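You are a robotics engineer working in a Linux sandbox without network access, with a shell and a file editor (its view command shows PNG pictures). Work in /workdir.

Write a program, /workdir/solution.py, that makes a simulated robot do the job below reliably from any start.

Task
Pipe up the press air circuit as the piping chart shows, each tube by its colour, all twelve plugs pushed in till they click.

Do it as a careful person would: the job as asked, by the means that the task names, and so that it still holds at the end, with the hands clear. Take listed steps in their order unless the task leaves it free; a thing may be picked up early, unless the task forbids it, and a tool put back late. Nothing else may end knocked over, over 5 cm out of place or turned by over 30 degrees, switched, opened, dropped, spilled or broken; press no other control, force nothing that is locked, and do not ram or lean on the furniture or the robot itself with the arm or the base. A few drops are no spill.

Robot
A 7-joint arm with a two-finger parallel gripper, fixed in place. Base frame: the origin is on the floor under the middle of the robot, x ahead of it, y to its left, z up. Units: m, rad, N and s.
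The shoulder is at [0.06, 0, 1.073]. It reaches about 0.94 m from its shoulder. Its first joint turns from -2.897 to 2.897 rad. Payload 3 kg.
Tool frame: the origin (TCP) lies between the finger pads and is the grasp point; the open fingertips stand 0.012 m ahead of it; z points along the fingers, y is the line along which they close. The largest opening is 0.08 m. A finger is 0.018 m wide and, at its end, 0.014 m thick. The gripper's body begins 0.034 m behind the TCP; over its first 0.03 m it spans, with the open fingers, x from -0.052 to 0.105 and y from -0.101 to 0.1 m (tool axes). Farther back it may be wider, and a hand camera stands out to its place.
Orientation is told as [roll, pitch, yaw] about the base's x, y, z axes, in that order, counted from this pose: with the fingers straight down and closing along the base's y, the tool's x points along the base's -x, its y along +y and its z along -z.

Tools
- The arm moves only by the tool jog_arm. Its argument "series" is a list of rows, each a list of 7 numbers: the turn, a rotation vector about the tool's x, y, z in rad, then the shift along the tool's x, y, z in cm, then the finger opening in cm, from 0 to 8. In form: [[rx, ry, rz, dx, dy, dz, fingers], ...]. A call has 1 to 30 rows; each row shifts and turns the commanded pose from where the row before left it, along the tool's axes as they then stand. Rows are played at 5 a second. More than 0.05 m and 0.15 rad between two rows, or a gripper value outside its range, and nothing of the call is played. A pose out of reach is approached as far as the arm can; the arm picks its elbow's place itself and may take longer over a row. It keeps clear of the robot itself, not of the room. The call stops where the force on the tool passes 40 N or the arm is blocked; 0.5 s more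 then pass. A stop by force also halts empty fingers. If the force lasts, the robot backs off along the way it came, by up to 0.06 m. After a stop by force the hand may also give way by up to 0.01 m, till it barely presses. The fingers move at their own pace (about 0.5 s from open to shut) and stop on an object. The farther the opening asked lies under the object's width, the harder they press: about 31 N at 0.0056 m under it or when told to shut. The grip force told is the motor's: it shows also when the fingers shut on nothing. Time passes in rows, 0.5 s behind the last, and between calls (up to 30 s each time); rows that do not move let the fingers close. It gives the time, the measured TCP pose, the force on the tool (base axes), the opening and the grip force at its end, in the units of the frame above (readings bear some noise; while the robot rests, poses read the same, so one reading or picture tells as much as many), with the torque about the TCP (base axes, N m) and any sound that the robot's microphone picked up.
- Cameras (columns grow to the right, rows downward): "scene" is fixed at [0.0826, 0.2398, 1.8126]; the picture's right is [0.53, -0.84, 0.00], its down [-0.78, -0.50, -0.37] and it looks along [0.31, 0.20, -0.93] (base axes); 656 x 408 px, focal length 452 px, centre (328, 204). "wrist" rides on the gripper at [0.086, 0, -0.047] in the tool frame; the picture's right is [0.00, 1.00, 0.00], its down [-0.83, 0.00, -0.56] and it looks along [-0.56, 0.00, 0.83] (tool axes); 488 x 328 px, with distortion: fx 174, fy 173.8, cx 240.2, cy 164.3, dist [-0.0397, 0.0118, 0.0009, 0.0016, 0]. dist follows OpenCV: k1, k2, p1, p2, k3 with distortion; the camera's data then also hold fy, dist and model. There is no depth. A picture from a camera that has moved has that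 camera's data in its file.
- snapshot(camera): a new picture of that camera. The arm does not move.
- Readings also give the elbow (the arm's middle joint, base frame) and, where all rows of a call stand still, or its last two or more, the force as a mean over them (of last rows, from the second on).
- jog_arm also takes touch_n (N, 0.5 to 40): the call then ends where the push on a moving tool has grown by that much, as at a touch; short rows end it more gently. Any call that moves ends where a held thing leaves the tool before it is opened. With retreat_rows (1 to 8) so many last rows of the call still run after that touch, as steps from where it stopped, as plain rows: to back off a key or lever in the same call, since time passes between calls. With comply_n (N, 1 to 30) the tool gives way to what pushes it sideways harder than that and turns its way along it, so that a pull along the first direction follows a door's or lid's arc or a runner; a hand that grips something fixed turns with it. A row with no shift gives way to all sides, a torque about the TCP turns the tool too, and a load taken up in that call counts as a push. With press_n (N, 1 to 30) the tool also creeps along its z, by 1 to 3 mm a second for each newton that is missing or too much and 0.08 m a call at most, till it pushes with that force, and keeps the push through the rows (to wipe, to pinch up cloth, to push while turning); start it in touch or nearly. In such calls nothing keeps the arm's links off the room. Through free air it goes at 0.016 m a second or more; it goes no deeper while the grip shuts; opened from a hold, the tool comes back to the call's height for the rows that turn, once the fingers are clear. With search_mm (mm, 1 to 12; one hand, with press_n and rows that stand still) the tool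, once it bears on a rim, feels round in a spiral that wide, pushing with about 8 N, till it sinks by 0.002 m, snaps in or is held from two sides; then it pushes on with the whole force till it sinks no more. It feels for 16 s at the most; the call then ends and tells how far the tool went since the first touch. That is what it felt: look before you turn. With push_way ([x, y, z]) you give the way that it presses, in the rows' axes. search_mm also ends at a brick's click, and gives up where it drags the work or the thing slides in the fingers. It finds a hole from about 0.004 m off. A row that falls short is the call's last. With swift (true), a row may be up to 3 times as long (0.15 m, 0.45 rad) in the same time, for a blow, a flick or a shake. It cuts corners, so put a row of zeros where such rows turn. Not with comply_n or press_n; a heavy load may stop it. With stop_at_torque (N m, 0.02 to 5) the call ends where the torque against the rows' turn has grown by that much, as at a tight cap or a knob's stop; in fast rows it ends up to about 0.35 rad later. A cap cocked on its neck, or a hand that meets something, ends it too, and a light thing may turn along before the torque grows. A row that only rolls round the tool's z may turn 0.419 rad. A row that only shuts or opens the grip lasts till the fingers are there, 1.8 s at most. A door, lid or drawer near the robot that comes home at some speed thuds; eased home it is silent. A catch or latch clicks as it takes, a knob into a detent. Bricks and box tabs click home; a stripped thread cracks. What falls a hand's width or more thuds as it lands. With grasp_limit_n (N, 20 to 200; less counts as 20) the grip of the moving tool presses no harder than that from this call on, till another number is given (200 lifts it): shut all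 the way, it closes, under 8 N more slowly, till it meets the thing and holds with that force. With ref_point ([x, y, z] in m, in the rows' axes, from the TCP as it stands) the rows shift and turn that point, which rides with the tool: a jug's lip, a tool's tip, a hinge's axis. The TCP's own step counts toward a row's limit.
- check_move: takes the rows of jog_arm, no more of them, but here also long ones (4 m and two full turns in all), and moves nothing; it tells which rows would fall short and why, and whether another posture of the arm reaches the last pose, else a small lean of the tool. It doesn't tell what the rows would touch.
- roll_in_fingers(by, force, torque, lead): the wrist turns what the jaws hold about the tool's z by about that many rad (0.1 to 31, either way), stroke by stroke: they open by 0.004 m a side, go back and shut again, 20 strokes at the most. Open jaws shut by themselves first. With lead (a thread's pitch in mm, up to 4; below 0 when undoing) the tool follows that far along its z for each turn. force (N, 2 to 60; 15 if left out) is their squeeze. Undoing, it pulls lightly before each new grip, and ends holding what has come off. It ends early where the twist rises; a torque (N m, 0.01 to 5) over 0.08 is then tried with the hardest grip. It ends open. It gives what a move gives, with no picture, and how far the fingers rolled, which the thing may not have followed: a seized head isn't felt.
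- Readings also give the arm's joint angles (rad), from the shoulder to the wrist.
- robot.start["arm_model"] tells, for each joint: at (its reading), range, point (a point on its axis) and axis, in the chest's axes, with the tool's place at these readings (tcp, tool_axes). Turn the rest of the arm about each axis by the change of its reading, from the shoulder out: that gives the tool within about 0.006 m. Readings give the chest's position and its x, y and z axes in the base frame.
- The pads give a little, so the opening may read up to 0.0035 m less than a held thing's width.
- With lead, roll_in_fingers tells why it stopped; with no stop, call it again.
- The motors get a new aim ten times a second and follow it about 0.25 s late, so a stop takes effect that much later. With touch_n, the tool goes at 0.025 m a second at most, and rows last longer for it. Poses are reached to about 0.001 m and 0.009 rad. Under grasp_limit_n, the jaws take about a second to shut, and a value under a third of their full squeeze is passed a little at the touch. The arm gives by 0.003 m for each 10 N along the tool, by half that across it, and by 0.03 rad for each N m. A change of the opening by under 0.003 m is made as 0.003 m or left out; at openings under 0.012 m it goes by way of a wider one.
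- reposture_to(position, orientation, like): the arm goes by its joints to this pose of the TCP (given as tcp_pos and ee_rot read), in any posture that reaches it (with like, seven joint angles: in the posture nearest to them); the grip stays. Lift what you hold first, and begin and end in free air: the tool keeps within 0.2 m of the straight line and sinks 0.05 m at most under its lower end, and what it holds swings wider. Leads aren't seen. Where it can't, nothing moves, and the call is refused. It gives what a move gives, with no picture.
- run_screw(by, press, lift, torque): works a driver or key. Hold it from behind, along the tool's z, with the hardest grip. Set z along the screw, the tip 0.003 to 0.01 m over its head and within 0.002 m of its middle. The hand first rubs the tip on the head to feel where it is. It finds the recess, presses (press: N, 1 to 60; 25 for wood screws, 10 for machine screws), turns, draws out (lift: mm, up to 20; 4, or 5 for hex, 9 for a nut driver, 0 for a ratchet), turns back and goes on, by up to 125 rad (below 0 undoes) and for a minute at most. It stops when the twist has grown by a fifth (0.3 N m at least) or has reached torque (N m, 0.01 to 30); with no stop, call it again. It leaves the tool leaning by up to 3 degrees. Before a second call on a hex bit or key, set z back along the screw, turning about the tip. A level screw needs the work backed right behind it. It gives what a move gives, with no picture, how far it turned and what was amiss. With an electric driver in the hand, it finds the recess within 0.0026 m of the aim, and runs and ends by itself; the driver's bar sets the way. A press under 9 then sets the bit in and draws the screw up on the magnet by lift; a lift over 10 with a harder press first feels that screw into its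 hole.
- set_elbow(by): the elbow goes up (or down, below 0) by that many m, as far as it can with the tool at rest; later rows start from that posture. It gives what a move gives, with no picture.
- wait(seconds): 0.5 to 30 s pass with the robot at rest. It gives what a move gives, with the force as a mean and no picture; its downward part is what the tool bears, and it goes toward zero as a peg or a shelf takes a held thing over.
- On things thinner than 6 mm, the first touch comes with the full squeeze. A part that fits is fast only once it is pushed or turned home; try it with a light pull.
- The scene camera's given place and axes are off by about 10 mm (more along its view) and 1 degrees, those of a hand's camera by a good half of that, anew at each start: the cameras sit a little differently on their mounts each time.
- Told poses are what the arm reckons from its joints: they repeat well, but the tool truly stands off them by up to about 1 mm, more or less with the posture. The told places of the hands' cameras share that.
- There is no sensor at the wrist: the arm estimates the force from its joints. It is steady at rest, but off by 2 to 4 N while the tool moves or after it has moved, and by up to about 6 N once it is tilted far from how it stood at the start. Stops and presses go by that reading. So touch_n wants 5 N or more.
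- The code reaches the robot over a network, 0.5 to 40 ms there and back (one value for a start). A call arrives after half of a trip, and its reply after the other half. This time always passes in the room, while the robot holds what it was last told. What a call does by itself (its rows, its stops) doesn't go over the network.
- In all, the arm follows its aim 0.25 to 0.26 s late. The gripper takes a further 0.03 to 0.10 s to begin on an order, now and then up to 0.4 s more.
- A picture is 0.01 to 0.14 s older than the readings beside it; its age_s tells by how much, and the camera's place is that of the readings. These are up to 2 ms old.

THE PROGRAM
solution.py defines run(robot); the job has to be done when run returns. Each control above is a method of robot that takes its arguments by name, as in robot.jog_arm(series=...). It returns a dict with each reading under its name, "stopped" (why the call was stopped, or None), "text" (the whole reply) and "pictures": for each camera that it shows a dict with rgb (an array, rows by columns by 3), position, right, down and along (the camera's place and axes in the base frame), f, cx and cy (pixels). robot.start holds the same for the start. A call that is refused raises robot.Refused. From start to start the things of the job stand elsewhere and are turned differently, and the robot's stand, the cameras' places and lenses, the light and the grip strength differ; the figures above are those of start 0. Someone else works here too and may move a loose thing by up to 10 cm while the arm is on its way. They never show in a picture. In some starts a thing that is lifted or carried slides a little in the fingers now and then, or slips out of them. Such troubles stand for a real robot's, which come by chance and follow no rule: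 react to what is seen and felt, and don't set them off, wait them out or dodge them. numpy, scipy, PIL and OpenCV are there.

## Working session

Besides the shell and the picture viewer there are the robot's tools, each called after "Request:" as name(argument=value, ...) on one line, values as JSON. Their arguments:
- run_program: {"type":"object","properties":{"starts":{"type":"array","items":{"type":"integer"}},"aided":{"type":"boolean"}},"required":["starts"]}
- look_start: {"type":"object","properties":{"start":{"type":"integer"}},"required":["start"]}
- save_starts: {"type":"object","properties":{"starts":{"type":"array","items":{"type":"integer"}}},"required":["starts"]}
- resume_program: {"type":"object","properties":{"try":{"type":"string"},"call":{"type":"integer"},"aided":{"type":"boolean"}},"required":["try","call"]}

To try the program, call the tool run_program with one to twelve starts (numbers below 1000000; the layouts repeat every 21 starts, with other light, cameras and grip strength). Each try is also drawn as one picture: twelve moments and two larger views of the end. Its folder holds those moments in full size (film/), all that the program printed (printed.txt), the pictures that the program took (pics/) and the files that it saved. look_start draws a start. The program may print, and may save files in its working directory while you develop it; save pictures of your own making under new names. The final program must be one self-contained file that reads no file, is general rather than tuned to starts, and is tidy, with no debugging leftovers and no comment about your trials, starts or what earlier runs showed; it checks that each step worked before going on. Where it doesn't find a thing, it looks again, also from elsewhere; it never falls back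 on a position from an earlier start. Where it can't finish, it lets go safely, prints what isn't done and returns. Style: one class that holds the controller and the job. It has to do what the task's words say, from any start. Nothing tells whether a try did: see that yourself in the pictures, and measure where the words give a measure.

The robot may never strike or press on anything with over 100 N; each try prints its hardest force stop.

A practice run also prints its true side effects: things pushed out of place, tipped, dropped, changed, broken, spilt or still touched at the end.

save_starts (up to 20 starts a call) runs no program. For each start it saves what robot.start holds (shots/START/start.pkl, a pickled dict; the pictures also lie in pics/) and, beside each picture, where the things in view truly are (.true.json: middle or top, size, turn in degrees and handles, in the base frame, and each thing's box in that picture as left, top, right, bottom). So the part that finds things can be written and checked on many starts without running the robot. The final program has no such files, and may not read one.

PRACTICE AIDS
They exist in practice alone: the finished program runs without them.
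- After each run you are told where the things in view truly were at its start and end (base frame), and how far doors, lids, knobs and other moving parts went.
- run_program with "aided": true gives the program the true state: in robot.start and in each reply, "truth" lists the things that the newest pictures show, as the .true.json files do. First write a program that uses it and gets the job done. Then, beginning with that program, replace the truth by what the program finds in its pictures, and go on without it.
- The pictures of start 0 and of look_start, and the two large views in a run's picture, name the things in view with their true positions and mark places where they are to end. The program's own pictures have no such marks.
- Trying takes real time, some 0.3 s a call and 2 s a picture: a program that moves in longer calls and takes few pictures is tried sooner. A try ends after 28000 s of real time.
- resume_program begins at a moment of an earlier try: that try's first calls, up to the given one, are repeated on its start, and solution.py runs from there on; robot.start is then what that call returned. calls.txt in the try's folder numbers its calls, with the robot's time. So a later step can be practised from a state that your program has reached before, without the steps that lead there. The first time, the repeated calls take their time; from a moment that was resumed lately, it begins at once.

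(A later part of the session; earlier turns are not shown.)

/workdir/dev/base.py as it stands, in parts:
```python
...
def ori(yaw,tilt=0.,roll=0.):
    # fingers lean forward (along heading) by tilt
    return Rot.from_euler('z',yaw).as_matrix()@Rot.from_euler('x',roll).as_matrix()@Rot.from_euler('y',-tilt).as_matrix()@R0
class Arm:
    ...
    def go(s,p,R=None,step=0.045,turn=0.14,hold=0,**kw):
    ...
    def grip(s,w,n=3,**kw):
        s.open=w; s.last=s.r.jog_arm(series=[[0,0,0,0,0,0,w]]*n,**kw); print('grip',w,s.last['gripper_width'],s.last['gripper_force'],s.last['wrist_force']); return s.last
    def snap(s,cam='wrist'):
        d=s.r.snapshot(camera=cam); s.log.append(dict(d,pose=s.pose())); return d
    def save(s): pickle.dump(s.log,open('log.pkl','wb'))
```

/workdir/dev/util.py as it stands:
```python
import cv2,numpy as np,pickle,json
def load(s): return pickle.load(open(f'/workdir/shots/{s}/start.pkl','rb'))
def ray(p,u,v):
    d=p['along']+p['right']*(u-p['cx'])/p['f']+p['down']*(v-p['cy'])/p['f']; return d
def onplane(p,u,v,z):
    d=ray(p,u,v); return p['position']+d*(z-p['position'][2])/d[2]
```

Request:
run_program(starts=[0], aided=true)

```text
start 0: the program ran to its end; ended at 19 s after 21 calls; force stops 0; side effects: none; picture: runs/003_start0/film.png
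truly, at the start (base frame, m): yellow air tube middle [0.209, 0.638, 0.744]; yellow plug middle [0.092, 0.739, 0.747], turned -133.0 degrees; yellow plug middle [0.325, 0.538, 0.747], turned 51.0 degrees; blue air tube middle [0.338, 0.566, 0.744]; blue plug middle [0.294, 0.712, 0.747], turned 12.0 degrees; blue plug middle [0.401, 0.426, 0.747], turned -152.0 degrees; red air tube middle [0.357, 0.598, 0.746]; red plug middle [0.214, 0.654, 0.747], turned -111.0 degrees; red plug middle [0.501, 0.546, 0.747], turned 67.0 degrees; green air tube middle [0.549, 0.363, 0.744]; green plug middle [0.464, 0.491, 0.747], turned 34.0 degrees; green plug middle [0.638, 0.239, 0.747], turned -144.0 degrees; black air tube middle [0.632, 0.224, 0.744]; black plug middle [0.515, 0.324, 0.747], turned 50.0 degrees; black plug middle [0.749, 0.124, 0.747], turned -132.0 degrees; white air tube middle [0.694, 0.283, 0.744]
truly, at the end (base frame, m): yellow air tube middle [0.209, 0.638, 0.744]; yellow plug middle [0.092, 0.739, 0.747], turned -133.0 degrees; yellow plug middle [0.325, 0.538, 0.747], turned 51.0 degrees; blue air tube middle [0.338, 0.566, 0.744]; blue plug middle [0.294, 0.712, 0.747], turned 12.0 degrees; red air tube middle [0.357, 0.598, 0.746]; red plug middle [0.214, 0.654, 0.747], turned -111.0 degrees; red plug middle [0.501, 0.546, 0.747], turned 67.0 degrees; green air tube middle [0.549, 0.363, 0.744]; green plug middle [0.464, 0.491, 0.747], turned 34.0 degrees; black air tube middle [0.632, 0.224, 0.744]; black plug middle [0.749, 0.124, 0.747], turned -132.0 degrees; white air tube middle [0.694, 0.283, 0.744]; white plug middle [0.599, 0.404, 0.747], turned 38.0 degrees; white plug middle [0.788, 0.162, 0.747], turned -143.0 degrees; piping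 chart middle [0.696, 0.728, 0.873], turned -39.0 degrees
/workdir/runs/003_start0 ['Refused', '__class__', '__copy__', '__deepcopy__', '__delattr__', '__dict__', '__dir__', '__doc__', '__eq__', '__firstlineno__', '__format__', '__ge__', '__getattr__', '__getattribute__', '__getstate__', '__gt__', '__hash__', '__init__', '__init_subclass__', '__le__', '__lt__', '__module__', '__ne__', '__new__', '__reduce__', '__reduce_ex__', '__repr__', '__setattr__', '__sizeof__', '__static_attributes__', '__str__', '__subclasshook__', '__weakref__', '_answer', '_n', 'start']
go [0.4364 0.4221 0.99  ] err [ 0.7 -1.3 -0.4] [0.002  0.005  0.0018] F [-0.8, -1.1, -0.9] w 0.08 0.1 None t 3.1 []
time_s: 3.1
tcp_pos: [0.4371, 0.4208, 0.9896]
ee_rot: [-0.002, 0.005, 0.801]
wrist_force: [-0.8, -1.1, -0.9]
ft_torque: [-0.12, -0.18, 0.06]
gripper_width: 0.08
gripper_force: 0.1
joint angles: [0.456, 0.157, 0.394, 2.103, -0.08, 0.899, 0.096]
elbow: [0.158, 0.0832, 1.3731]
joints allow a turn about the tool's z of: [1.92, -4.363]
chest position: [0.0001, 0.0001, 1.073]
chest axes: [[1.0, 0.0, 0.0], [0.0, 1.0, 0.0], [0.0, 0.0, 1.0]]
dict_keys(['stopped', 'text', 'time_s', 'tcp_pos', 'ee_rot', 'wrist_force', 'ft_torque', 'gripper_width', 'gripper_force', 'joint angles', 'elbow', "joints allow a turn about the tool's z of", 'chest position', 'chest axes', 'truth', 'pictures']) 1.3361210823059082
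taken dict_keys(['stopped', 'text', 'taken', 'truth', 'pictures']) 1.8495433330535889
go [0.3258 0.6819 0.82  ] err [ 2.  -0.5 -0.1] [ 0.0002  0.001  -0.0048] F [-1.4, 0.6, -1.4] w 0.08 0.2 None t 6.0 []
go [0.4193 0.5915 0.82  ] err [-0.7  0.6 -0.2] [ 0.0026 -0.001   0.0017] F [0.0, 0.1, -0.8] w 0.08 0.1 None t 7.9 []
go [0.5128 0.5012 0.82  ] err [ 1.2  0.1 -0.6] [0.0026 0.001  0.0017] F [-2.7, 1.1, -0.6] w 0.08 0.1 None t 9.8 []
go [0.6064 0.4109 0.82  ] err [-0.5  0.6 -0.5] [-0.0021  0.001  -0.0001] F [-0.2, 0.9, 0.1] w 0.08 0.0 None t 11.0 []
go [0.6999 0.3206 0.82  ] err [ 0.1 -0.7  0.3] [0.0026 0.001  0.0017] F [-0.9, 1.8, -1.2] w 0.08 0.0 None t 12.2 []
go [0.5128 0.5012 0.82  ] err [ 2.1 -0.8 -0.5] [0.0033 0.001  0.0036] F [0.8, 1.3, -1.7] w 0.08 0.1 None t 14.8 []
go [0.5128 0.5012 0.79  ] err [ 1.  -0.6 -0.1] [0.0026 0.001  0.0017] F [2.0, -0.3, -0.6] w 0.08 0.1 None t 16.2 []
grip 1.4 0.0143 0.0 [1.7, -0.5, -0.6]
grip 0 0.0 22.6 [1.8, -0.4, -0.5]
```

```bash
cd /workdir; ls -R runs/003_start0; cat runs/003_start0/calls.txt | cut -c1-200; python3 -c "
from dev.util import *
L=pickle.load(open('runs/003_start0/log.pkl','rb'))
W=[d['pictures']['wrist']['rgb'][:,:,::-1] for d in L if 'wrist' in d['pictures']]
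print(len(W))
for d in L: print({k:v for k,v in list(d['pictures'].values())[0].items() if k in('position','along','age_s')})
cv2.imwrite('v/a.png',cv2.resize(np.vstack([np.hstack(W[i:i+3]) for i in (0,3,6)]),None,fx=1.35,fy=1.35,interpolation=cv2.INTER_CUBIC))
print(L[0]['truth'])
"
```

```text
runs/003_start0:
calls.txt
film
film.png
log.pkl
pics
printed.txt
solution.py

runs/003_start0/film:
00_0s.png
01_0s.png
02_6s.png
03_6s.png
04_12s.png
05_12s.png
06_12s.png
07_12s.png
08_16s.png
09_16s.png
10_19s.png
11_19s.png

runs/003_start0/pics:
000_scene.json
000_scene.png
000_wrist.json
000_wrist.png
002_wrist.json
002_wrist.png
005_wrist.json
005_wrist.png
007_wrist.json
007_wrist.png
009_wrist.json
009_wrist.png
011_wrist.json
011_wrist.png
014_wrist.json
014_wrist.png
015_scene.json
015_scene.png
018_wrist.json
018_wrist.png
019_scene.json
019_scene.png
021_wrist.json
021_wrist.png
023_wrist.json
023_wrist.png
1 3.1 s jog_arm
2 3.1 s snapshot
3 6.0 s jog_arm
4 6.0 s snapshot
5 7.9 s jog_arm
6 8.0 s snapshot
7 9.8 s jog_arm
8 9.8 s snapshot
9 11.0 s jog_arm
10 11.0 s snapshot
11 12.2 s jog_arm
12 12.3 s snapshot
13 12.3 s snapshot
14 14.8 s jog_arm
15 16.2 s jog_arm
16 16.3 s snapshot
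17 16.3 s snapshot
18 17.8 s jog_arm
19 17.8 s snapshot
20 19.1 s jog_arm
21 19.2 s snapshot
9
{'position': array([0.3779, 0.3592, 1.0375]), 'along': array([ 0.3903,  0.4008, -0.8289]), 'age_s': 0.029}
{'position': array([0.261 , 0.6111, 0.8352]), 'along': array([ 0.5617,  0.5864, -0.5837]), 'age_s': 0.038}
{'position': array([0.3512, 0.5226, 0.8353]), 'along': array([ 0.5666,  0.5818, -0.5834]), 'age_s': 0.028}
{'position': array([0.4466, 0.4313, 0.8346]), 'along': array([ 0.5662,  0.5824, -0.5833]), 'age_s': 0.034}
{'position': array([0.5392, 0.3415, 0.8348]), 'along': array([ 0.5634,  0.5845, -0.5838]), 'age_s': 0.035}
{'position': array([0.6331, 0.2502, 0.8357]), 'along': array([ 0.5655,  0.5826, -0.5837]), 'age_s': 0.019}
{'position': array([0.0826, 0.2398, 1.8126]), 'along': array([ 0.3131,  0.1981, -0.9288]), 'age_s': 0.038}
{'position': array([0.4467, 0.4311, 0.8053]), 'along': array([ 0.5664,  0.582 , -0.5835]), 'age_s': 0.033}
{'position': array([0.0826, 0.2398, 1.8126]), 'along': array([ 0.3131,  0.1981, -0.9288]), 'age_s': 0.028}
{'position': array([0.4466, 0.4311, 0.8053]), 'along': array([ 0.5663,  0.5821, -0.5835]), 'age_s': 0.031}
{'position': array([0.4466, 0.4311, 0.8053]), 'along': array([ 0.5663,  0.5821, -0.5835]), 'age_s': 0.042}
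[{'name': 'yellow air tube', 'centre': [0.209, 0.638, 0.744], 'corners': [[0.311, 0.55, 0.747], [0.106, 0.726, 0.747], [0.106, 0.726, 0.747], [0.311, 0.55, 0.747]], 'top_z': 0.747}, {'name': 'yellow plug', 'centre': [0.092, 0.739, 0.747], 'size': [0.014, 0.014, 0.041], 'yaw': -133.0, 'tilt': 90, 'foot_top_z': [0.74, 0.754]}, {'name': 'yellow plug', 'centre': [0.325, 0.538, 0.747], 'size': [0.014, 0.014, 0.041], 'yaw': 51.0, 'tilt': 90, 'foot_top_z': [0.74, 0.754]}, {'name': 'blue air tube', 'centre': [0.338, 0.566, 0.744], 'corners': [[0.298, 0.694, 0.747], [0.298, 0.694, 0.747], [0.392, 0.443, 0.747], [0.392, 0.443, 0.747]], 'top_z': 0.747}, {'name': 'blue plug', 'centre': [0.294, 0.712, 0.747], 'size': [0.014, 0.014, 0.041], 'yaw': 12.0, 'tilt': 90, 'foot_top_z': [0.74, 0.754]}, {'name': 'blue plug', 'centre': [0.401, 0.426, 0.747], 'size': [0.014, 0.014, 0.041], 'yaw': -152.0, 'tilt': 90, 'foot_top_z': [0.74, 0.754]}, {'name': 'red air tube', 'centre': [0.357, 0.598, 0.746], 'corners': [[0.484, 0.553, 0.747], [0.231, 0.647, 0.747], [0.231, 0.647, 0.747], [0.484, 0.553, 0.747]], 'top_z': 0.749}, {'name': 'red plug', 'centre': [0.214, 0.654, 0.747], 'size': [0.014, 0.014, 0.041], 'yaw': -111.0, 'tilt': 90, 'foot_top_z': [0.737, 0.757]}, {'name': 'red plug', 'centre': [0.501, 0.546, 0.747], 'size': [0.014, 0.014, 0.041], 'yaw': 67.0, 'tilt': 89, 'foot_top_z': [0.737, 0.757]}, {'name': 'green air tube', 'centre': [0.549, 0.363, 0.744], 'corners': [[0.474, 0.476, 0.747], [0.474, 0.476, 0.747], [0.627, 0.253, 0.747], [0.627, 0.253, 0.747]], 'top_z': 0.747}, {'name': 'green plug', 'centre': [0.464, 0.491, 0.747], 'size': [0.014, 0.014, 0.041], 'yaw': 34.0, 'tilt': 90, 'foot_top_z': [0.74, 0.754]}, {'name': 'green plug', 'centre': [0.638, 0.239, 0.747], 'size': [0.014, 0.014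, 0.041], 'yaw': -144.0, 'tilt': 90, 'foot_top_z': [0.74, 0.754]}, {'name': 'black air tube', 'centre': [0.632, 0.224, 0.744], 'corners': [[0.734, 0.136, 0.747], [0.529, 0.312, 0.747], [0.529, 0.312, 0.747], [0.734, 0.136, 0.747]], 'top_z': 0.747}, {'name': 'black plug', 'centre': [0.515, 0.324, 0.747], 'size': [0.014, 0.014, 0.041], 'yaw': 50.0, 'tilt': 90, 'foot_top_z': [0.74, 0.754]}, {'name': 'black plug', 'centre': [0.749, 0.124, 0.747], 'size': [0.014, 0.014, 0.041], 'yaw': -132.0, 'tilt': 90, 'foot_top_z': [0.74, 0.754]}, {'name': 'white air tube', 'centre': [0.694, 0.283, 0.744], 'corners': [[0.611, 0.389, 0.747], [0.611, 0.389, 0.747], [0.776, 0.176, 0.747], [0.776, 0.176, 0.747]], 'top_z': 0.747}]
```

View /workdir/v/a.png

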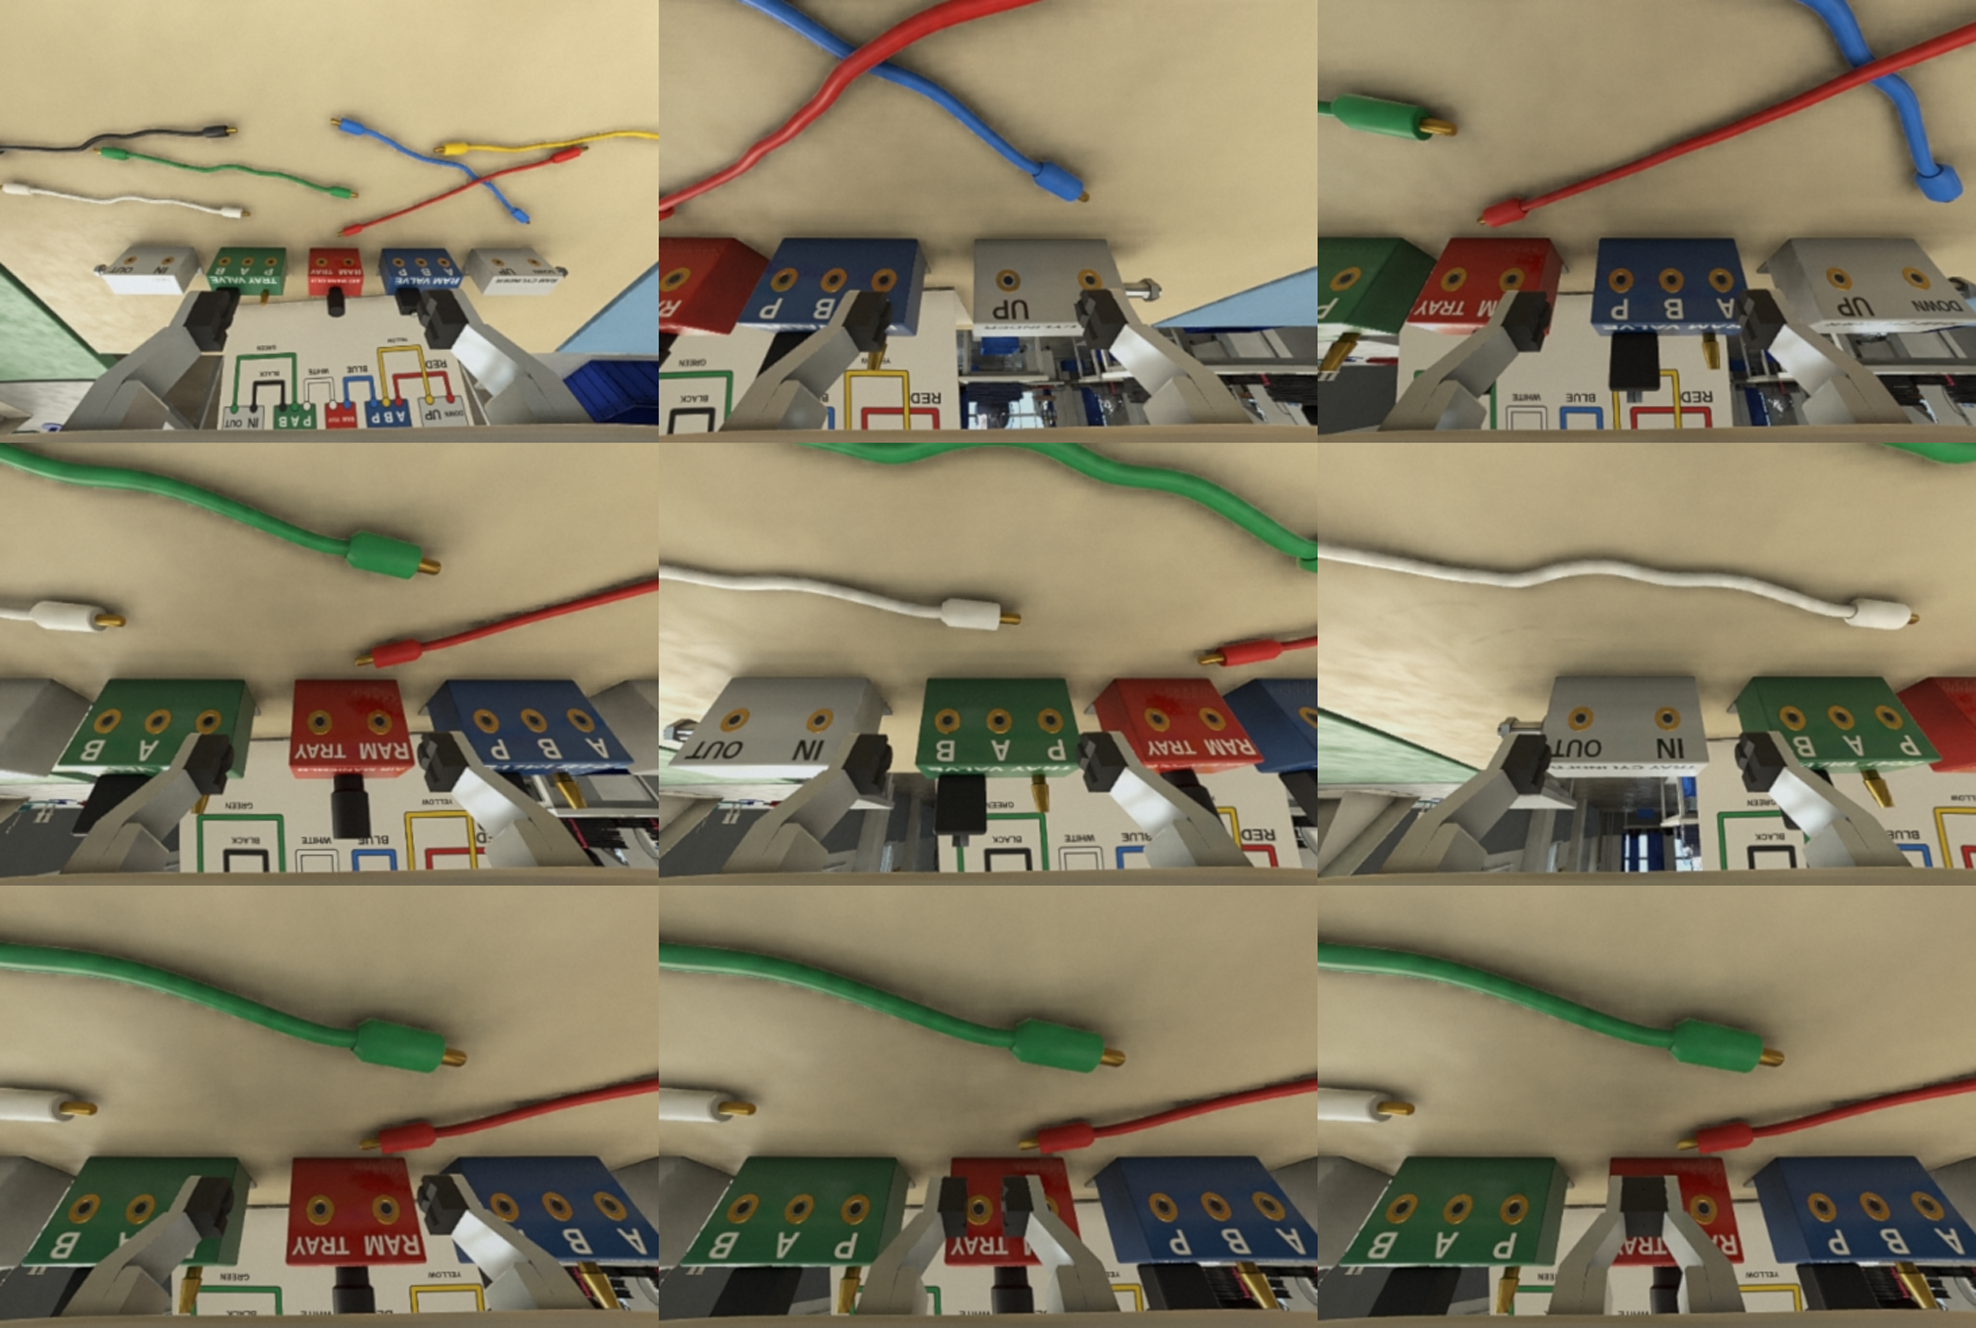

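View /workdir/runs/003_start0/film.png

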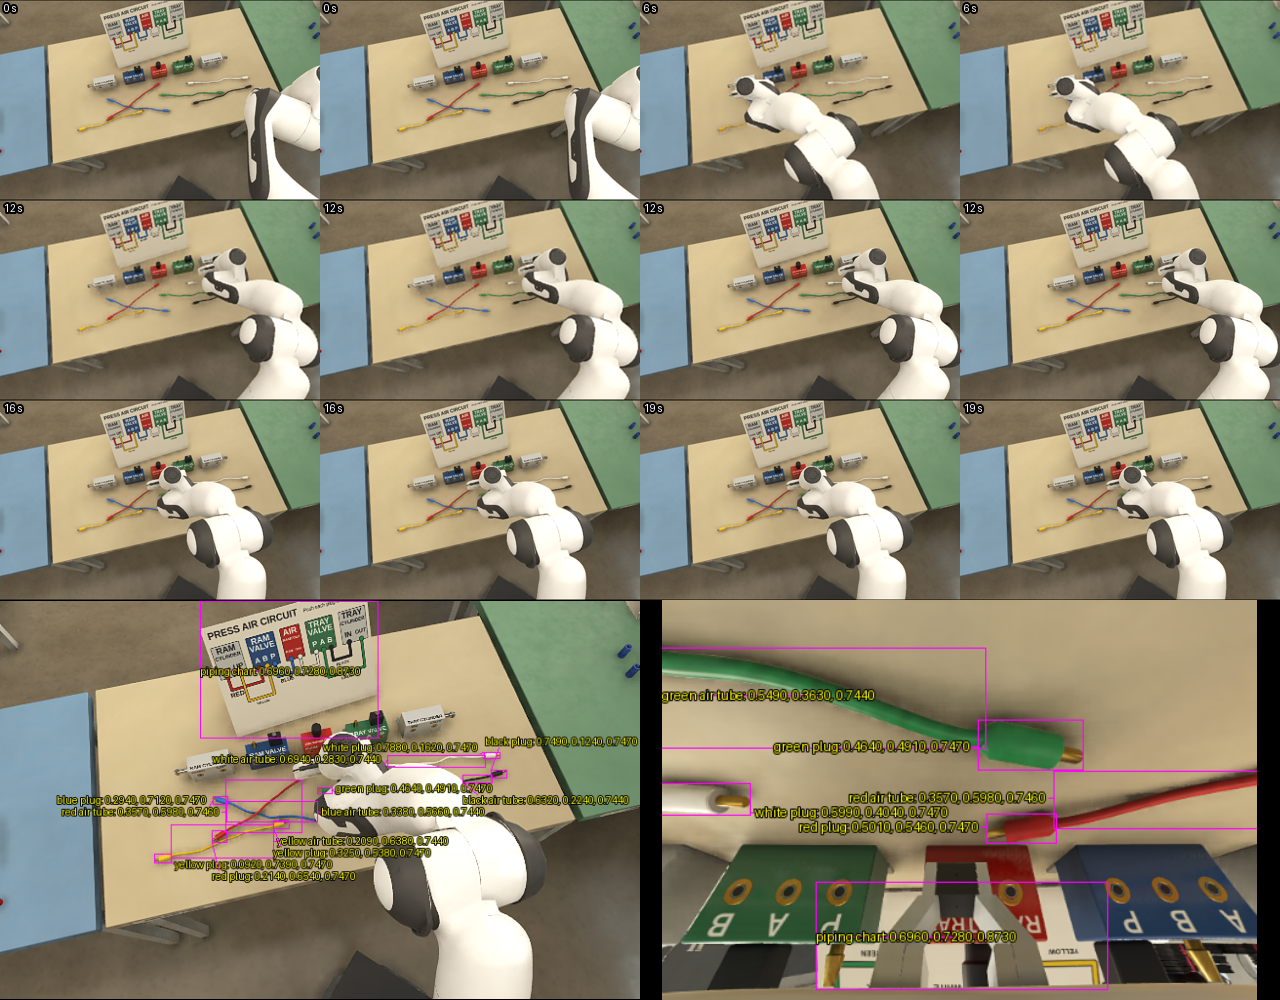

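```bash
cd /workdir; cat >> dev/util.py <<'E'
def undist(p,uv):
    uv=np.asarray(uv,float).reshape(-1,1,2)
    K=np.array([[p['f'],0,p['cx']],[0,p.get('fy',p['f']),p['cy']],[0,0,1]])
    return cv2.undistortPoints(uv,K,np.array(p.get('dist',np.zeros(5)),float)).reshape(-1,2)
def rays(p,uv):
    x=undist(p,uv); d=p['along']+x[:,:1]*p['right']+x[:,1:]*p['down']; return d/np.linalg.norm(d,axis=1,keepdims=True)
def tri(obs):
    A=0;b=0
    for o,d in obs:
        M=np.eye(3)-np.outer(d,d);A=A+M;b=b+M@o
    return np.linalg.solve(A,b)
E
python3 -c "
from dev.util import *
L=pickle.load(open('runs/003_start0/log.pkl','rb'))
W=[d['pictures']['wrist'] for d in L if 'wrist' in d['pictures']]
im=np.vstack([W[7]['rgb'][180:328,90:400,::-1],W[3]['rgb'][60:260,90:400,::-1]])
cv2.imwrite('v/a.png',cv2.resize(im,None,fx=5,fy=5,interpolation=cv2.INTER_CUBIC))
def P(i,x,y): 
    p=W[i]; return p['position'],rays(p,[[(x/1.35)%488,(y/1.35)%328]])[0]
print(tri([P(3,208,721),P(4,1050,720),P(5,1889,717)]))
print(tri([P(3,158,721),P(4,998,720),P(5,1841,717)]))
print(tri([P(3,107,721),P(4,947,720),P(5,1793,717)]))
print(tri([P(4,819,720),P(5,1667,718)]))
print(tri([P(4,735,720),P(5,1581,718)]))
print(tri([P(3,319,721),P(4,1157,720)]))
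print(tri([P(3,379,721),P(4,1216,720)]))
print(tri([P(3,485,721),P(2,1620,280)]))
print('top',tri([P(3,291,768),P(4,1150,768)]))
"
```

```text
[0.61389794 0.48598553 0.77074771]
[0.63946026 0.46044386 0.77101924]
[0.66401508 0.43447654 0.77172731]
[0.72683227 0.37158689 0.77201908]
[0.76781795 0.32951601 0.77301632]
[0.55901651 0.54168265 0.7704764 ]
[0.52780426 0.56973618 0.77126321]
[0.4746821  0.62700122 0.77050112]
top [0.57255095 0.53057741 0.80199294]
```

View /workdir/v/a.png

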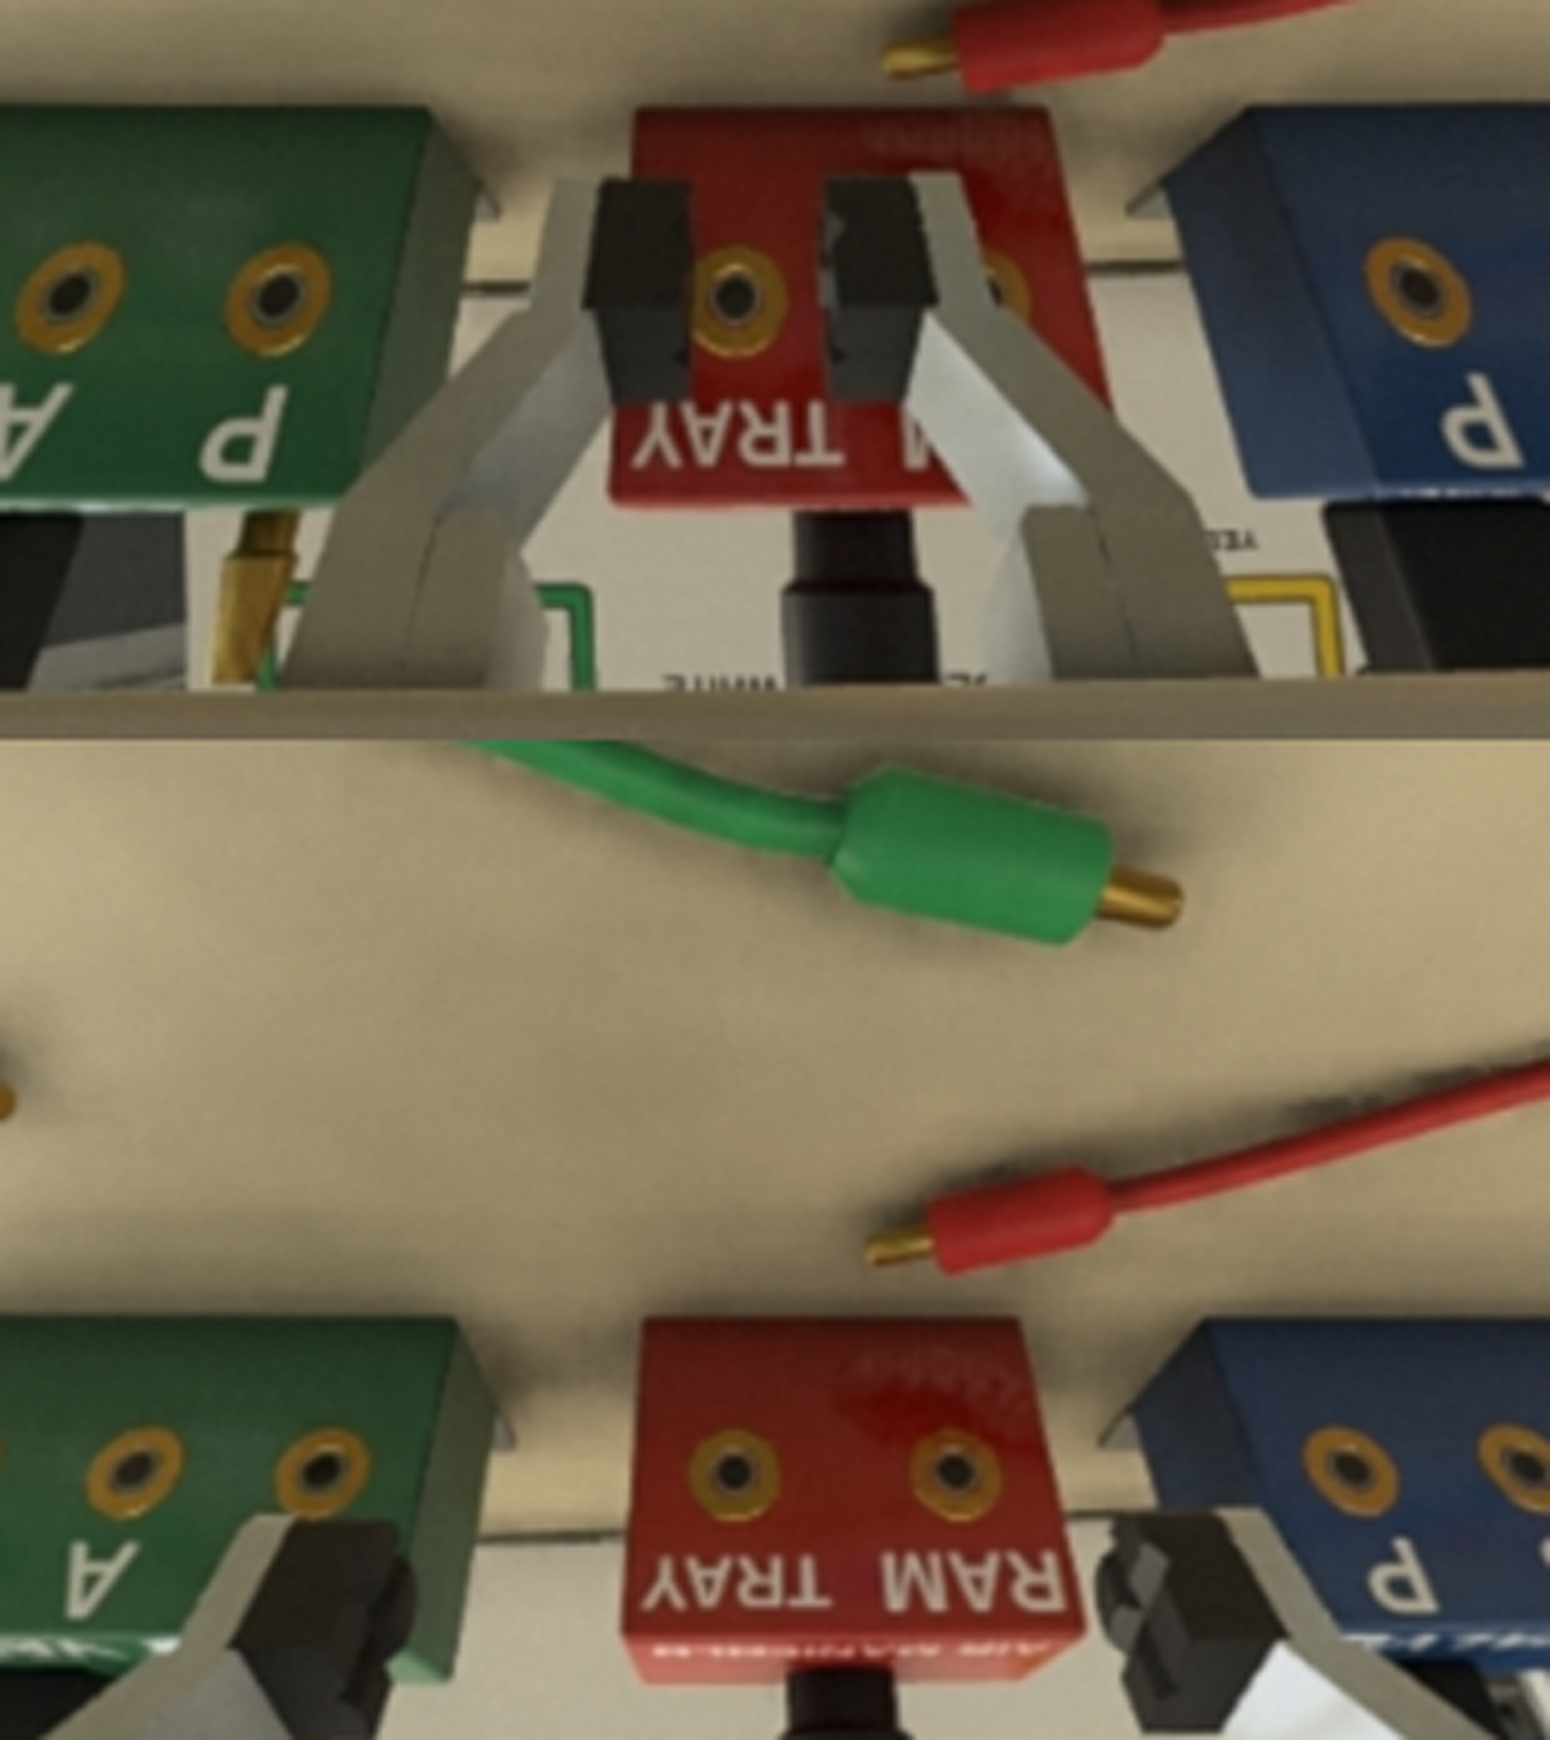

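```bash
cd /workdir; cat > dev/vis.py <<'E'
import numpy as np, cv2
from scipy import ndimage as ndi
TABLE=0.74
UP=np.array([0,0,1.])
class View:
    def __init__(s,pic,fix=None):
        s.pic=pic; s.rgb=pic['rgb'].astype(np.float32)
        s.f=np.array([pic['f'],pic.get('fy',pic['f'])]); s.c=np.array([pic['cx'],pic['cy']])
        s.dist=np.array(pic.get('dist',np.zeros(5)),float)
        R=np.array([pic['right'],pic['down'],pic['along']],float).T
        u,_,vt=np.linalg.svd(R); s.R0=u@vt; s.p0=np.array(pic['position'],float)
        s.mount(np.zeros(6) if fix is None else fix)
    def mount(s,fix):
        s.R=s.R0@cv2.Rodrigues(np.array(fix[:3],float))[0]; s.p=s.p0+s.R0@fix[3:6]
    def project(s,P):
        q=(np.asarray(P)-s.p)@s.R
        z=np.maximum(q[...,2],1e-4); x,y=q[...,0]/z,q[...,1]/z
        r2=np.minimum(x*x+y*y,4.); k1,k2,p1,p2,k3=s.dist
        g=1+r2*(k1+r2*(k2+r2*k3))
        return np.stack([x*g+2*p1*x*y+p2*(r2+2*x*x),y*g+p1*(r2+2*y*y)+2*p2*x*y],-1)*s.f+s.c if False else np.stack([x*g+(2*p1*x*y+p2*(r2+2*x*x))*(r2<4),y*g+(p1*(r2+2*y*y)+2*p2*x*y)*(r2<4)],-1)*s.f+s.c
    def rays(s,uv):
        K=np.array([[s.f[0],0,s.c[0]],[0,s.f[1],s.c[1]],[0,0,1]])
        x=cv2.undistortPoints(np.asarray(uv,float).reshape(-1,1,2),K,s.dist).reshape(-1,2)
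        return np.c_[x,np.ones(len(x))]@s.R.T
    def on_level(s,uv,z):
        d=s.rays(uv); return s.p+d*((z-s.p[2])/np.minimum(d[:,2:],-1e-6))
    def sample(s,P,img=None,interp=cv2.INTER_LINEAR):
        uv=np.clip(s.project(P),-1e4,1e4).astype(np.float32)
        return cv2.remap(s.rgb if img is None else img,uv[...,0],uv[...,1],interp,borderValue=0)
def find_row(view,dbg=None):
    cell=0.004
    xs,ys=np.meshgrid(np.arange(-0.6,1.2,cell),np.arange(-1.1,1.2,cell))
    top=view.sample(np.stack([xs,ys,np.full_like(xs,TABLE+0.05)],-1))+8
    r,g,b=top[...,0],top[...,1],top[...,2]
    masks=[(b>1.3*r)&(b>1.15*g),(r>1.8*g)&(r>1.8*b),(g>1.2*r)&(g>1.15*b)]
    blobs=[]
    for m in masks:
        m=cv2.blur(m.astype(np.float32),(9,9))>0.45
        n,lab,st,cen=cv2.connectedComponentsWithStats(m.astype(np.uint8))
        blobs.append([np.array([xs[0,0],ys[0,0]])+cell*cen[i] for i in range(1,n) if 0.0012<st[i,4]*cell**2<0.02])
    best=None
    for B in blobs[0]:
        for R in blobs[1]:
            for G in blobs[2]:
                cost=abs(np.linalg.norm(B-G)-0.26)+np.linalg.norm((B+G)/2-R)
                if best is None or cost<best[0]: best=(cost,(B+G+R)/3,B-G)
    if best is None or best[0]>0.04: return None
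    return best[1],np.arctan2(-best[2][0],best[2][1]),best[0]
E
cat > t.py <<'E'
from dev.util import load
from dev.vis import *
for s in range(20):
    d=load(s)
    o=[]
    for c in ['scene','wrist']:
        r=find_row(View(d['pictures'][c]))
        o.append(None if r is None else (r[0].round(3).tolist(),round(np.degrees(r[1])),round(r[2],3), round(np.hypot(r[0][0]-0.06,r[0][1]),3),round(np.degrees(np.arctan2(r[0][1],r[0][0]-0.06)))))
    print(s,*o)
E
python3 t.py | sed 's/np.float64//g'
```

```text
0 ([0.563, 0.554], 44, (0.01), (0.748), 48) None
1 ([0.719, 0.095], -1, (0.024), (0.666), 8) ([0.684, 0.123], -6, (0.04), (0.636), 11)
2 ([0.511, 0.547], 43, (0.039), (0.709), 50) ([0.472, 0.519], 53, (0.039), (0.662), 52)
3 ([0.484, 0.581], 45, (0.014), (0.72), 54) ([0.486, 0.577], 39, (0.024), (0.718), 54)
4 ([0.578, 0.588], 43, (0.036), (0.783), 49) None
5 ([0.556, 0.395], 44, (0.016), (0.634), 38) ([0.554, 0.42], 45, (0.009), (0.649), 40)
6 ([0.434, 0.54], 45, (0.028), (0.657), 55) ([0.443, 0.542], 45, (0.005), (0.664), 55)
7 None ([0.479, 0.43], 45, (0.024), (0.6), 46)
8 ([0.445, 0.613], 43, (0.011), (0.724), 58) ([0.4, 0.595], 53, (0.039), (0.685), 60)
9 ([0.587, 0.504], 45, (0.014), (0.729), 44) ([0.556, 0.495], 44, (0.008), (0.701), 45)
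10 ([0.541, 0.524], 41, (0.033), (0.711), 47) ([0.517, 0.541], 41, (0.022), (0.708), 50)
11 None ([0.55, 0.576], 44, (0.013), (0.756), 50)
12 ([0.587, 0.575], 45, (0.023), (0.78), 48) None
13 ([0.54, 0.426], 43, (0.029), (0.642), 42) ([0.524, 0.439], 44, (0.029), (0.639), 43)
14 ([0.578, 0.517], 44, (0.012), (0.732), 45) ([0.588, 0.49], 48, (0.021), (0.72), 43)
15 ([0.574, 0.569], 44, (0.015), (0.767), 48) None
16 ([0.499, 0.572], 42, (0.019), (0.721), 53) ([0.466, 0.568], 44, (0.033), (0.698), 54)
17 ([0.469, 0.54], 44, (0.024), (0.677), 53) None
18 None None
19 ([0.584, 0.555], 44, (0.021), (0.763), 47) ([0.564, 0.547], 40, (0.03), (0.744), 47)
```

```bash
cd /workdir; cat >> dev/vis.py <<'E'
PORT_Z=0.031
PORT_T=np.array([0.298,0.238,0.136,0.100,0.064,0.021,-0.021,-0.064,-0.1,-0.136,-0.238,-0.298])
PORT_T=np.array([0.319,0.259,0.171,0.135,0.099,0.021,-0.021,-0.099,-0.135,-0.171,-0.259,-0.319])
def axes(yaw):
    n=np.array([np.cos(yaw),np.sin(yaw),0]); return n,np.array([-n[1],n[0],0])
def disc(r0,r1,cell,R):
    k=np.arange(-R,R+1)*cell; d=np.hypot(*np.meshgrid(k,k)); m=((d>=r0)&(d<=r1)).astype(np.float32); return m/m.sum()
def find_rings(view,o,yaw,span=0.05,dbg=None):
    n,t=axes(yaw); cell=0.0005
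    a,h=np.meshgrid(np.arange(-0.42,0.42,cell),np.arange(-span,span,cell))
    P=o+a[...,None]*t+h[...,None]*UP
    im=view.sample(P); r,g,b=im[...,0],im[...,1],im[...,2]
    brass=np.clip((np.minimum(r,1.4*g)-1.25*b)/(r+15),0,0.5)
    F=lambda x,k: cv2.filter2D(x,-1,k)
    ring,core,out=disc(0.0045,0.007,cell,24),disc(0,0.0022,cell,24),disc(0.0095,0.012,cell,24)
    lum=F(r,ring)
    score=np.clip(F(brass,ring)-F(brass,out),0,1)*np.clip(1-F(r,core)/(lum+1),0,1)
    peaks=np.argwhere((score==ndi.maximum_filter(score,25))&(score>0.02))
    res=[]
    k=np.arange(-12,13); dx,dy=np.meshgrid(k,k); rad=np.hypot(dx,dy)*cell
    for y,x in peaks:
        c=np.array([x,y],float)
        for _ in range(6):
            patch=cv2.getRectSubPix(r,(25,25),tuple(c))
            rim=patch[(rad>0.005)&(rad<0.006)]
            w=np.clip(0.85*np.median(rim)-patch,0,None)*(rad<0.005)
            if w.sum()<=0: break
            c+=np.array([(w*dx).sum(),(w*dy).sum()])/w.sum()
        else:
            bp=cv2.getRectSubPix(brass,(25,25),tuple(c))[(rad>0.0045)&(rad<0.006)]
            if np.hypot(c[0]-x,c[1]-y)>4 or np.percentile(bp,10)<0.4*np.median(bp): continue
            Q=o+(a[0,0]+c[0]*cell)*t+(h[0,0]+c[1]*cell)*UP
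            res.append((*view.project(Q),score[y,x]))
            if dbg is not None: cv2.circle(im,(int(c[0]),int(c[1])),22,(255,0,255),1)
    if dbg is not None: dbg.append(im[::-1,::-1,::-1].clip(0,255).astype(np.uint8))
    return np.array(res).reshape(-1,3)
E
cat > t.py <<'E'
from dev.vis import *
import pickle
L=pickle.load(open('runs/003_start0/log.pkl','rb'))
W=[View(d['pictures']['wrist']) for d in L if 'wrist' in d['pictures']]
o=np.array([0.5434,0.5557,0.771]); yaw=np.radians(45); n,t=axes(yaw)
dbg=[]
for v in W[:7]:
    r=find_rings(v,o,yaw,0.035,dbg)
    P=v.on_level(r[:,:2],0.771)-o
    i=np.argsort(P@t)
    print(np.round(1000*P@t)[i],np.round(1000*P@n)[i],r[i,2].round(2))
cv2.imwrite('v/a.png',np.vstack(dbg))
E
python3 t.py
```

```text
[-327. -265. -175. -138. -102.  -24.   18.   96.  131.  167.  254.  312.] [ 1.  0. -0. -1. -1. -2. -3. -4. -4. -4. -6. -7.] [0.07 0.08 0.07 0.07 0.08 0.06 0.06 0.1  0.09 0.09 0.06 0.06]
[ 12.  95. 133. 170. 260. 319.] [ 5.  5.  3.  2. -0. -2.] [0.18 0.31 0.3  0.3  0.28 0.27]
[-108.  -24.   20.   99.  135.  171.  256.  313.] [ 6.  4.  3.  1.  0. -1. -3. -5.] [0.24 0.18 0.2  0.33 0.33 0.33 0.27 0.25]
[-175. -168. -137. -100.  -21.   21.   97.  131.  165.  208.] [ 4. 44.  3.  2. -0. -1. -3. -3. -4. 31.] [0.27 0.02 0.28 0.3  0.19 0.2  0.31 0.3  0.28 0.03]
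[-325. -262. -171. -135. -131.  -99.  -24.   15.] [ 4.  2.  1. -0. 39. -1. -3. -4.] [0.28 0.28 0.29 0.31 0.02 0.3  0.18 0.19]
[-320. -260. -173. -138. -104. -104.] [ 1. -0. -2. -3. 32. -3.] [0.29 0.29 0.28 0.26 0.02 0.26]
[-265. -216. -180. -140.  -21.   21.   95.  128.  160.  257.] [101. 111.  10.   8.   1.  -1.  -4.  -6.  -8.  72.] [0.03 0.03 0.31 0.33 0.21 0.22 0.32 0.31 0.28 0.03]
```

View /workdir/v/a.png

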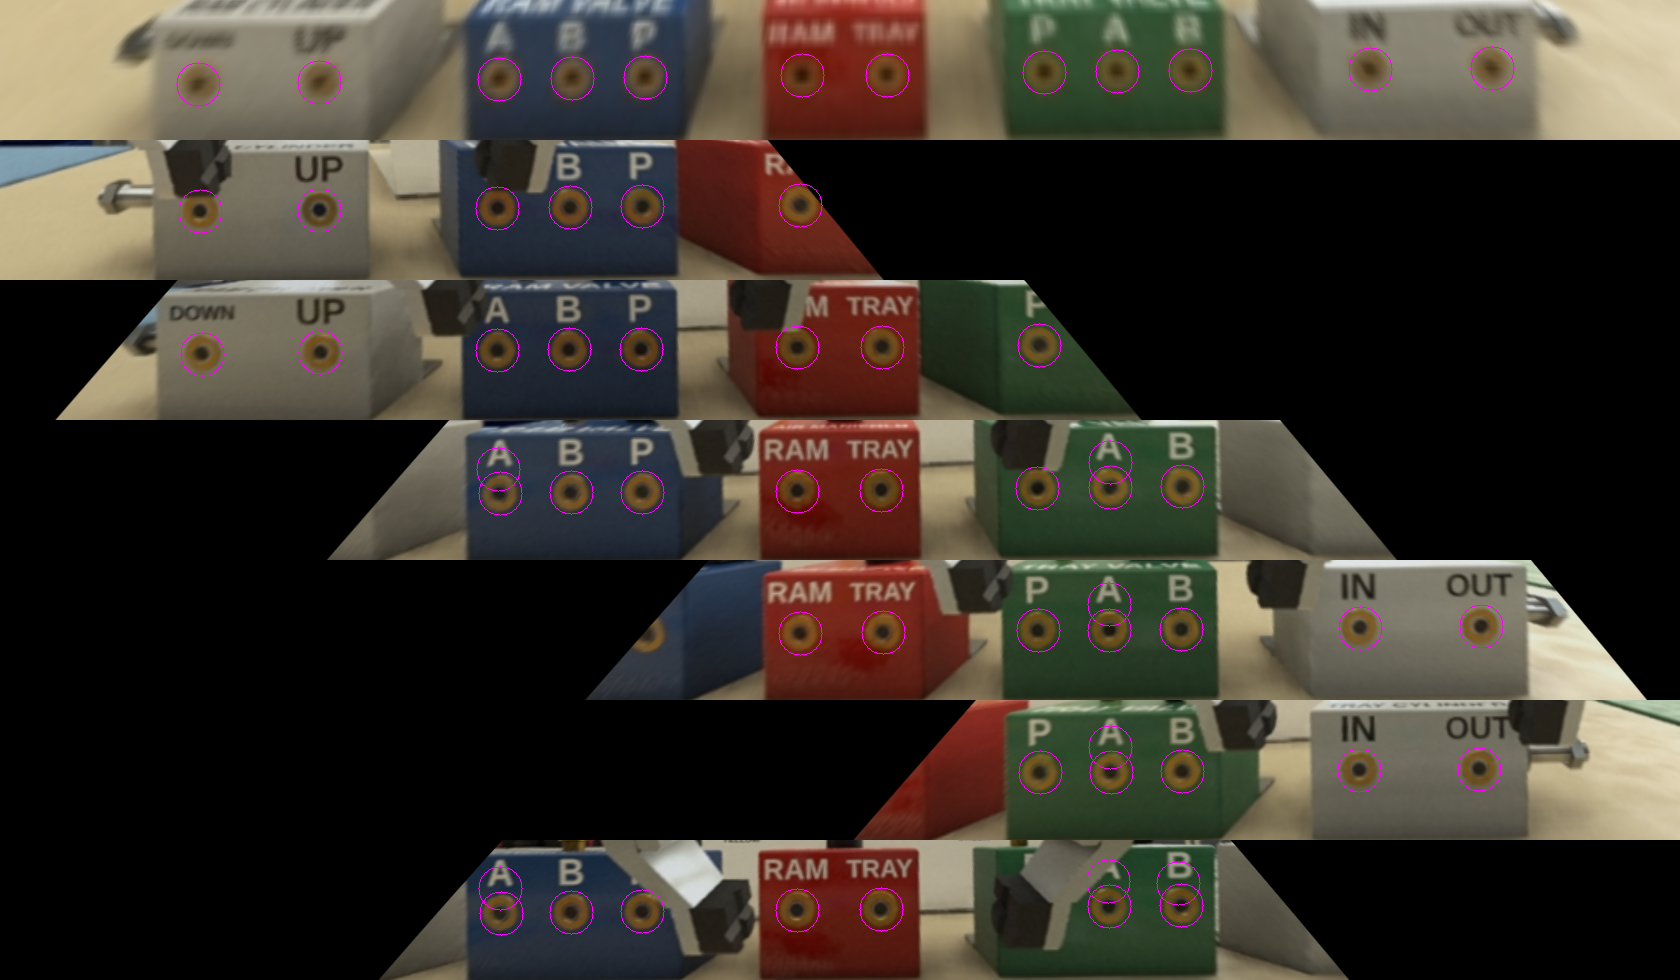

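```bash
cd /workdir; cat >> dev/vis.py <<'E'
def fit_row(view,o,yaw):
    r=find_rings(view,o,yaw,0.07)
    if len(r)<6: return None
    r=r[r[:,2]>0.3*np.sort(r[:,2])[-4]]
    P=view.on_level(r[:,:2],TABLE+PORT_Z)[:,:2]; Z=P[:,0]+1j*P[:,1]
    best=(0,)
    for i in range(len(Z)):
        for j in range(len(Z)):
            for a in range(12):
                for b in range(a+3,12):
                    k=(Z[i]-Z[j])/(PORT_T[a]-PORT_T[b])
                    if abs(abs(k)-1)>0.06 or abs(np.angle(k/np.exp(1j*yaw)/1j))>0.3: continue
                    c=Z[i]-k*PORT_T[a]
                    d=np.abs((c+k*PORT_T)[:,None]-Z).min(1)
                    sc=np.clip(1-(d/0.008)**2,0,1).sum()
                    if sc>best[0]: best=(sc,c,k)
    if best[0]<6.5: return None
    return np.array([best[1].real,best[1].imag,TABLE+PORT_Z]),np.angle(best[2]/1j),best[0]
E
cat > solution.py <<'E'
import sys,os,time
sys.path.insert(0,'/workdir/dev')
from base import *
from vis import *
def run(robot):
    a=Arm(robot)
    r=find_row(View(robot.start['pictures']['scene'])) or find_row(View(robot.start['pictures']['wrist']))
    if r is None:
        a.go([0.06+0.3,0.3,1.05],ori(0.78)); r=find_row(View(a.snap()['pictures']['wrist'])); a.log.clear()
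    yaw=r[1]; n,t=axes(yaw); o=np.array([*r[0],0.771])-0.02*n
    a.go(o-0.19*n+0.2*UP,ori(yaw,0.2)); v=View(a.snap()['pictures']['wrist'])
    o,yaw,sc=fit_row(v,o,yaw); n,t=axes(yaw); print(o,yaw,sc)
    for k,dy,tilt,roll,back,up in [(0.24,0,0.35,0,0.04,0.06),(0.12,0.7,0.1,0,0.06,0.07),(0.1,-0.6,0.55,0.0,0.05,0.09),(0,0,0.3,0.4,0.06,0.09),(0,0,0.0,0,0.05,0.06),(0,0,0.6,0,0.05,0.09),(0,0,0.3,-0.4,0.06,0.09),(-0.1,0.6,0.55,0,0.05,0.09),(-0.12,-0.7,0.1,0,0.06,0.07),(-0.24,0,0.35,0,0.04,0.06)]:
        a.go(o-back*n+k*t+up*UP,ori(yaw+dy,tilt,roll),hold=1); a.snap()
    for k in [-0.24,0,0.24]:
        a.go(o-0.12*n+k*t+0.2*UP,ori(yaw,-0.25),hold=1); a.snap()
    a.grip(0); a.snap()
    a.log[0]['row']=(o,yaw)
    a.save()
E
```

```text
(no output)
```

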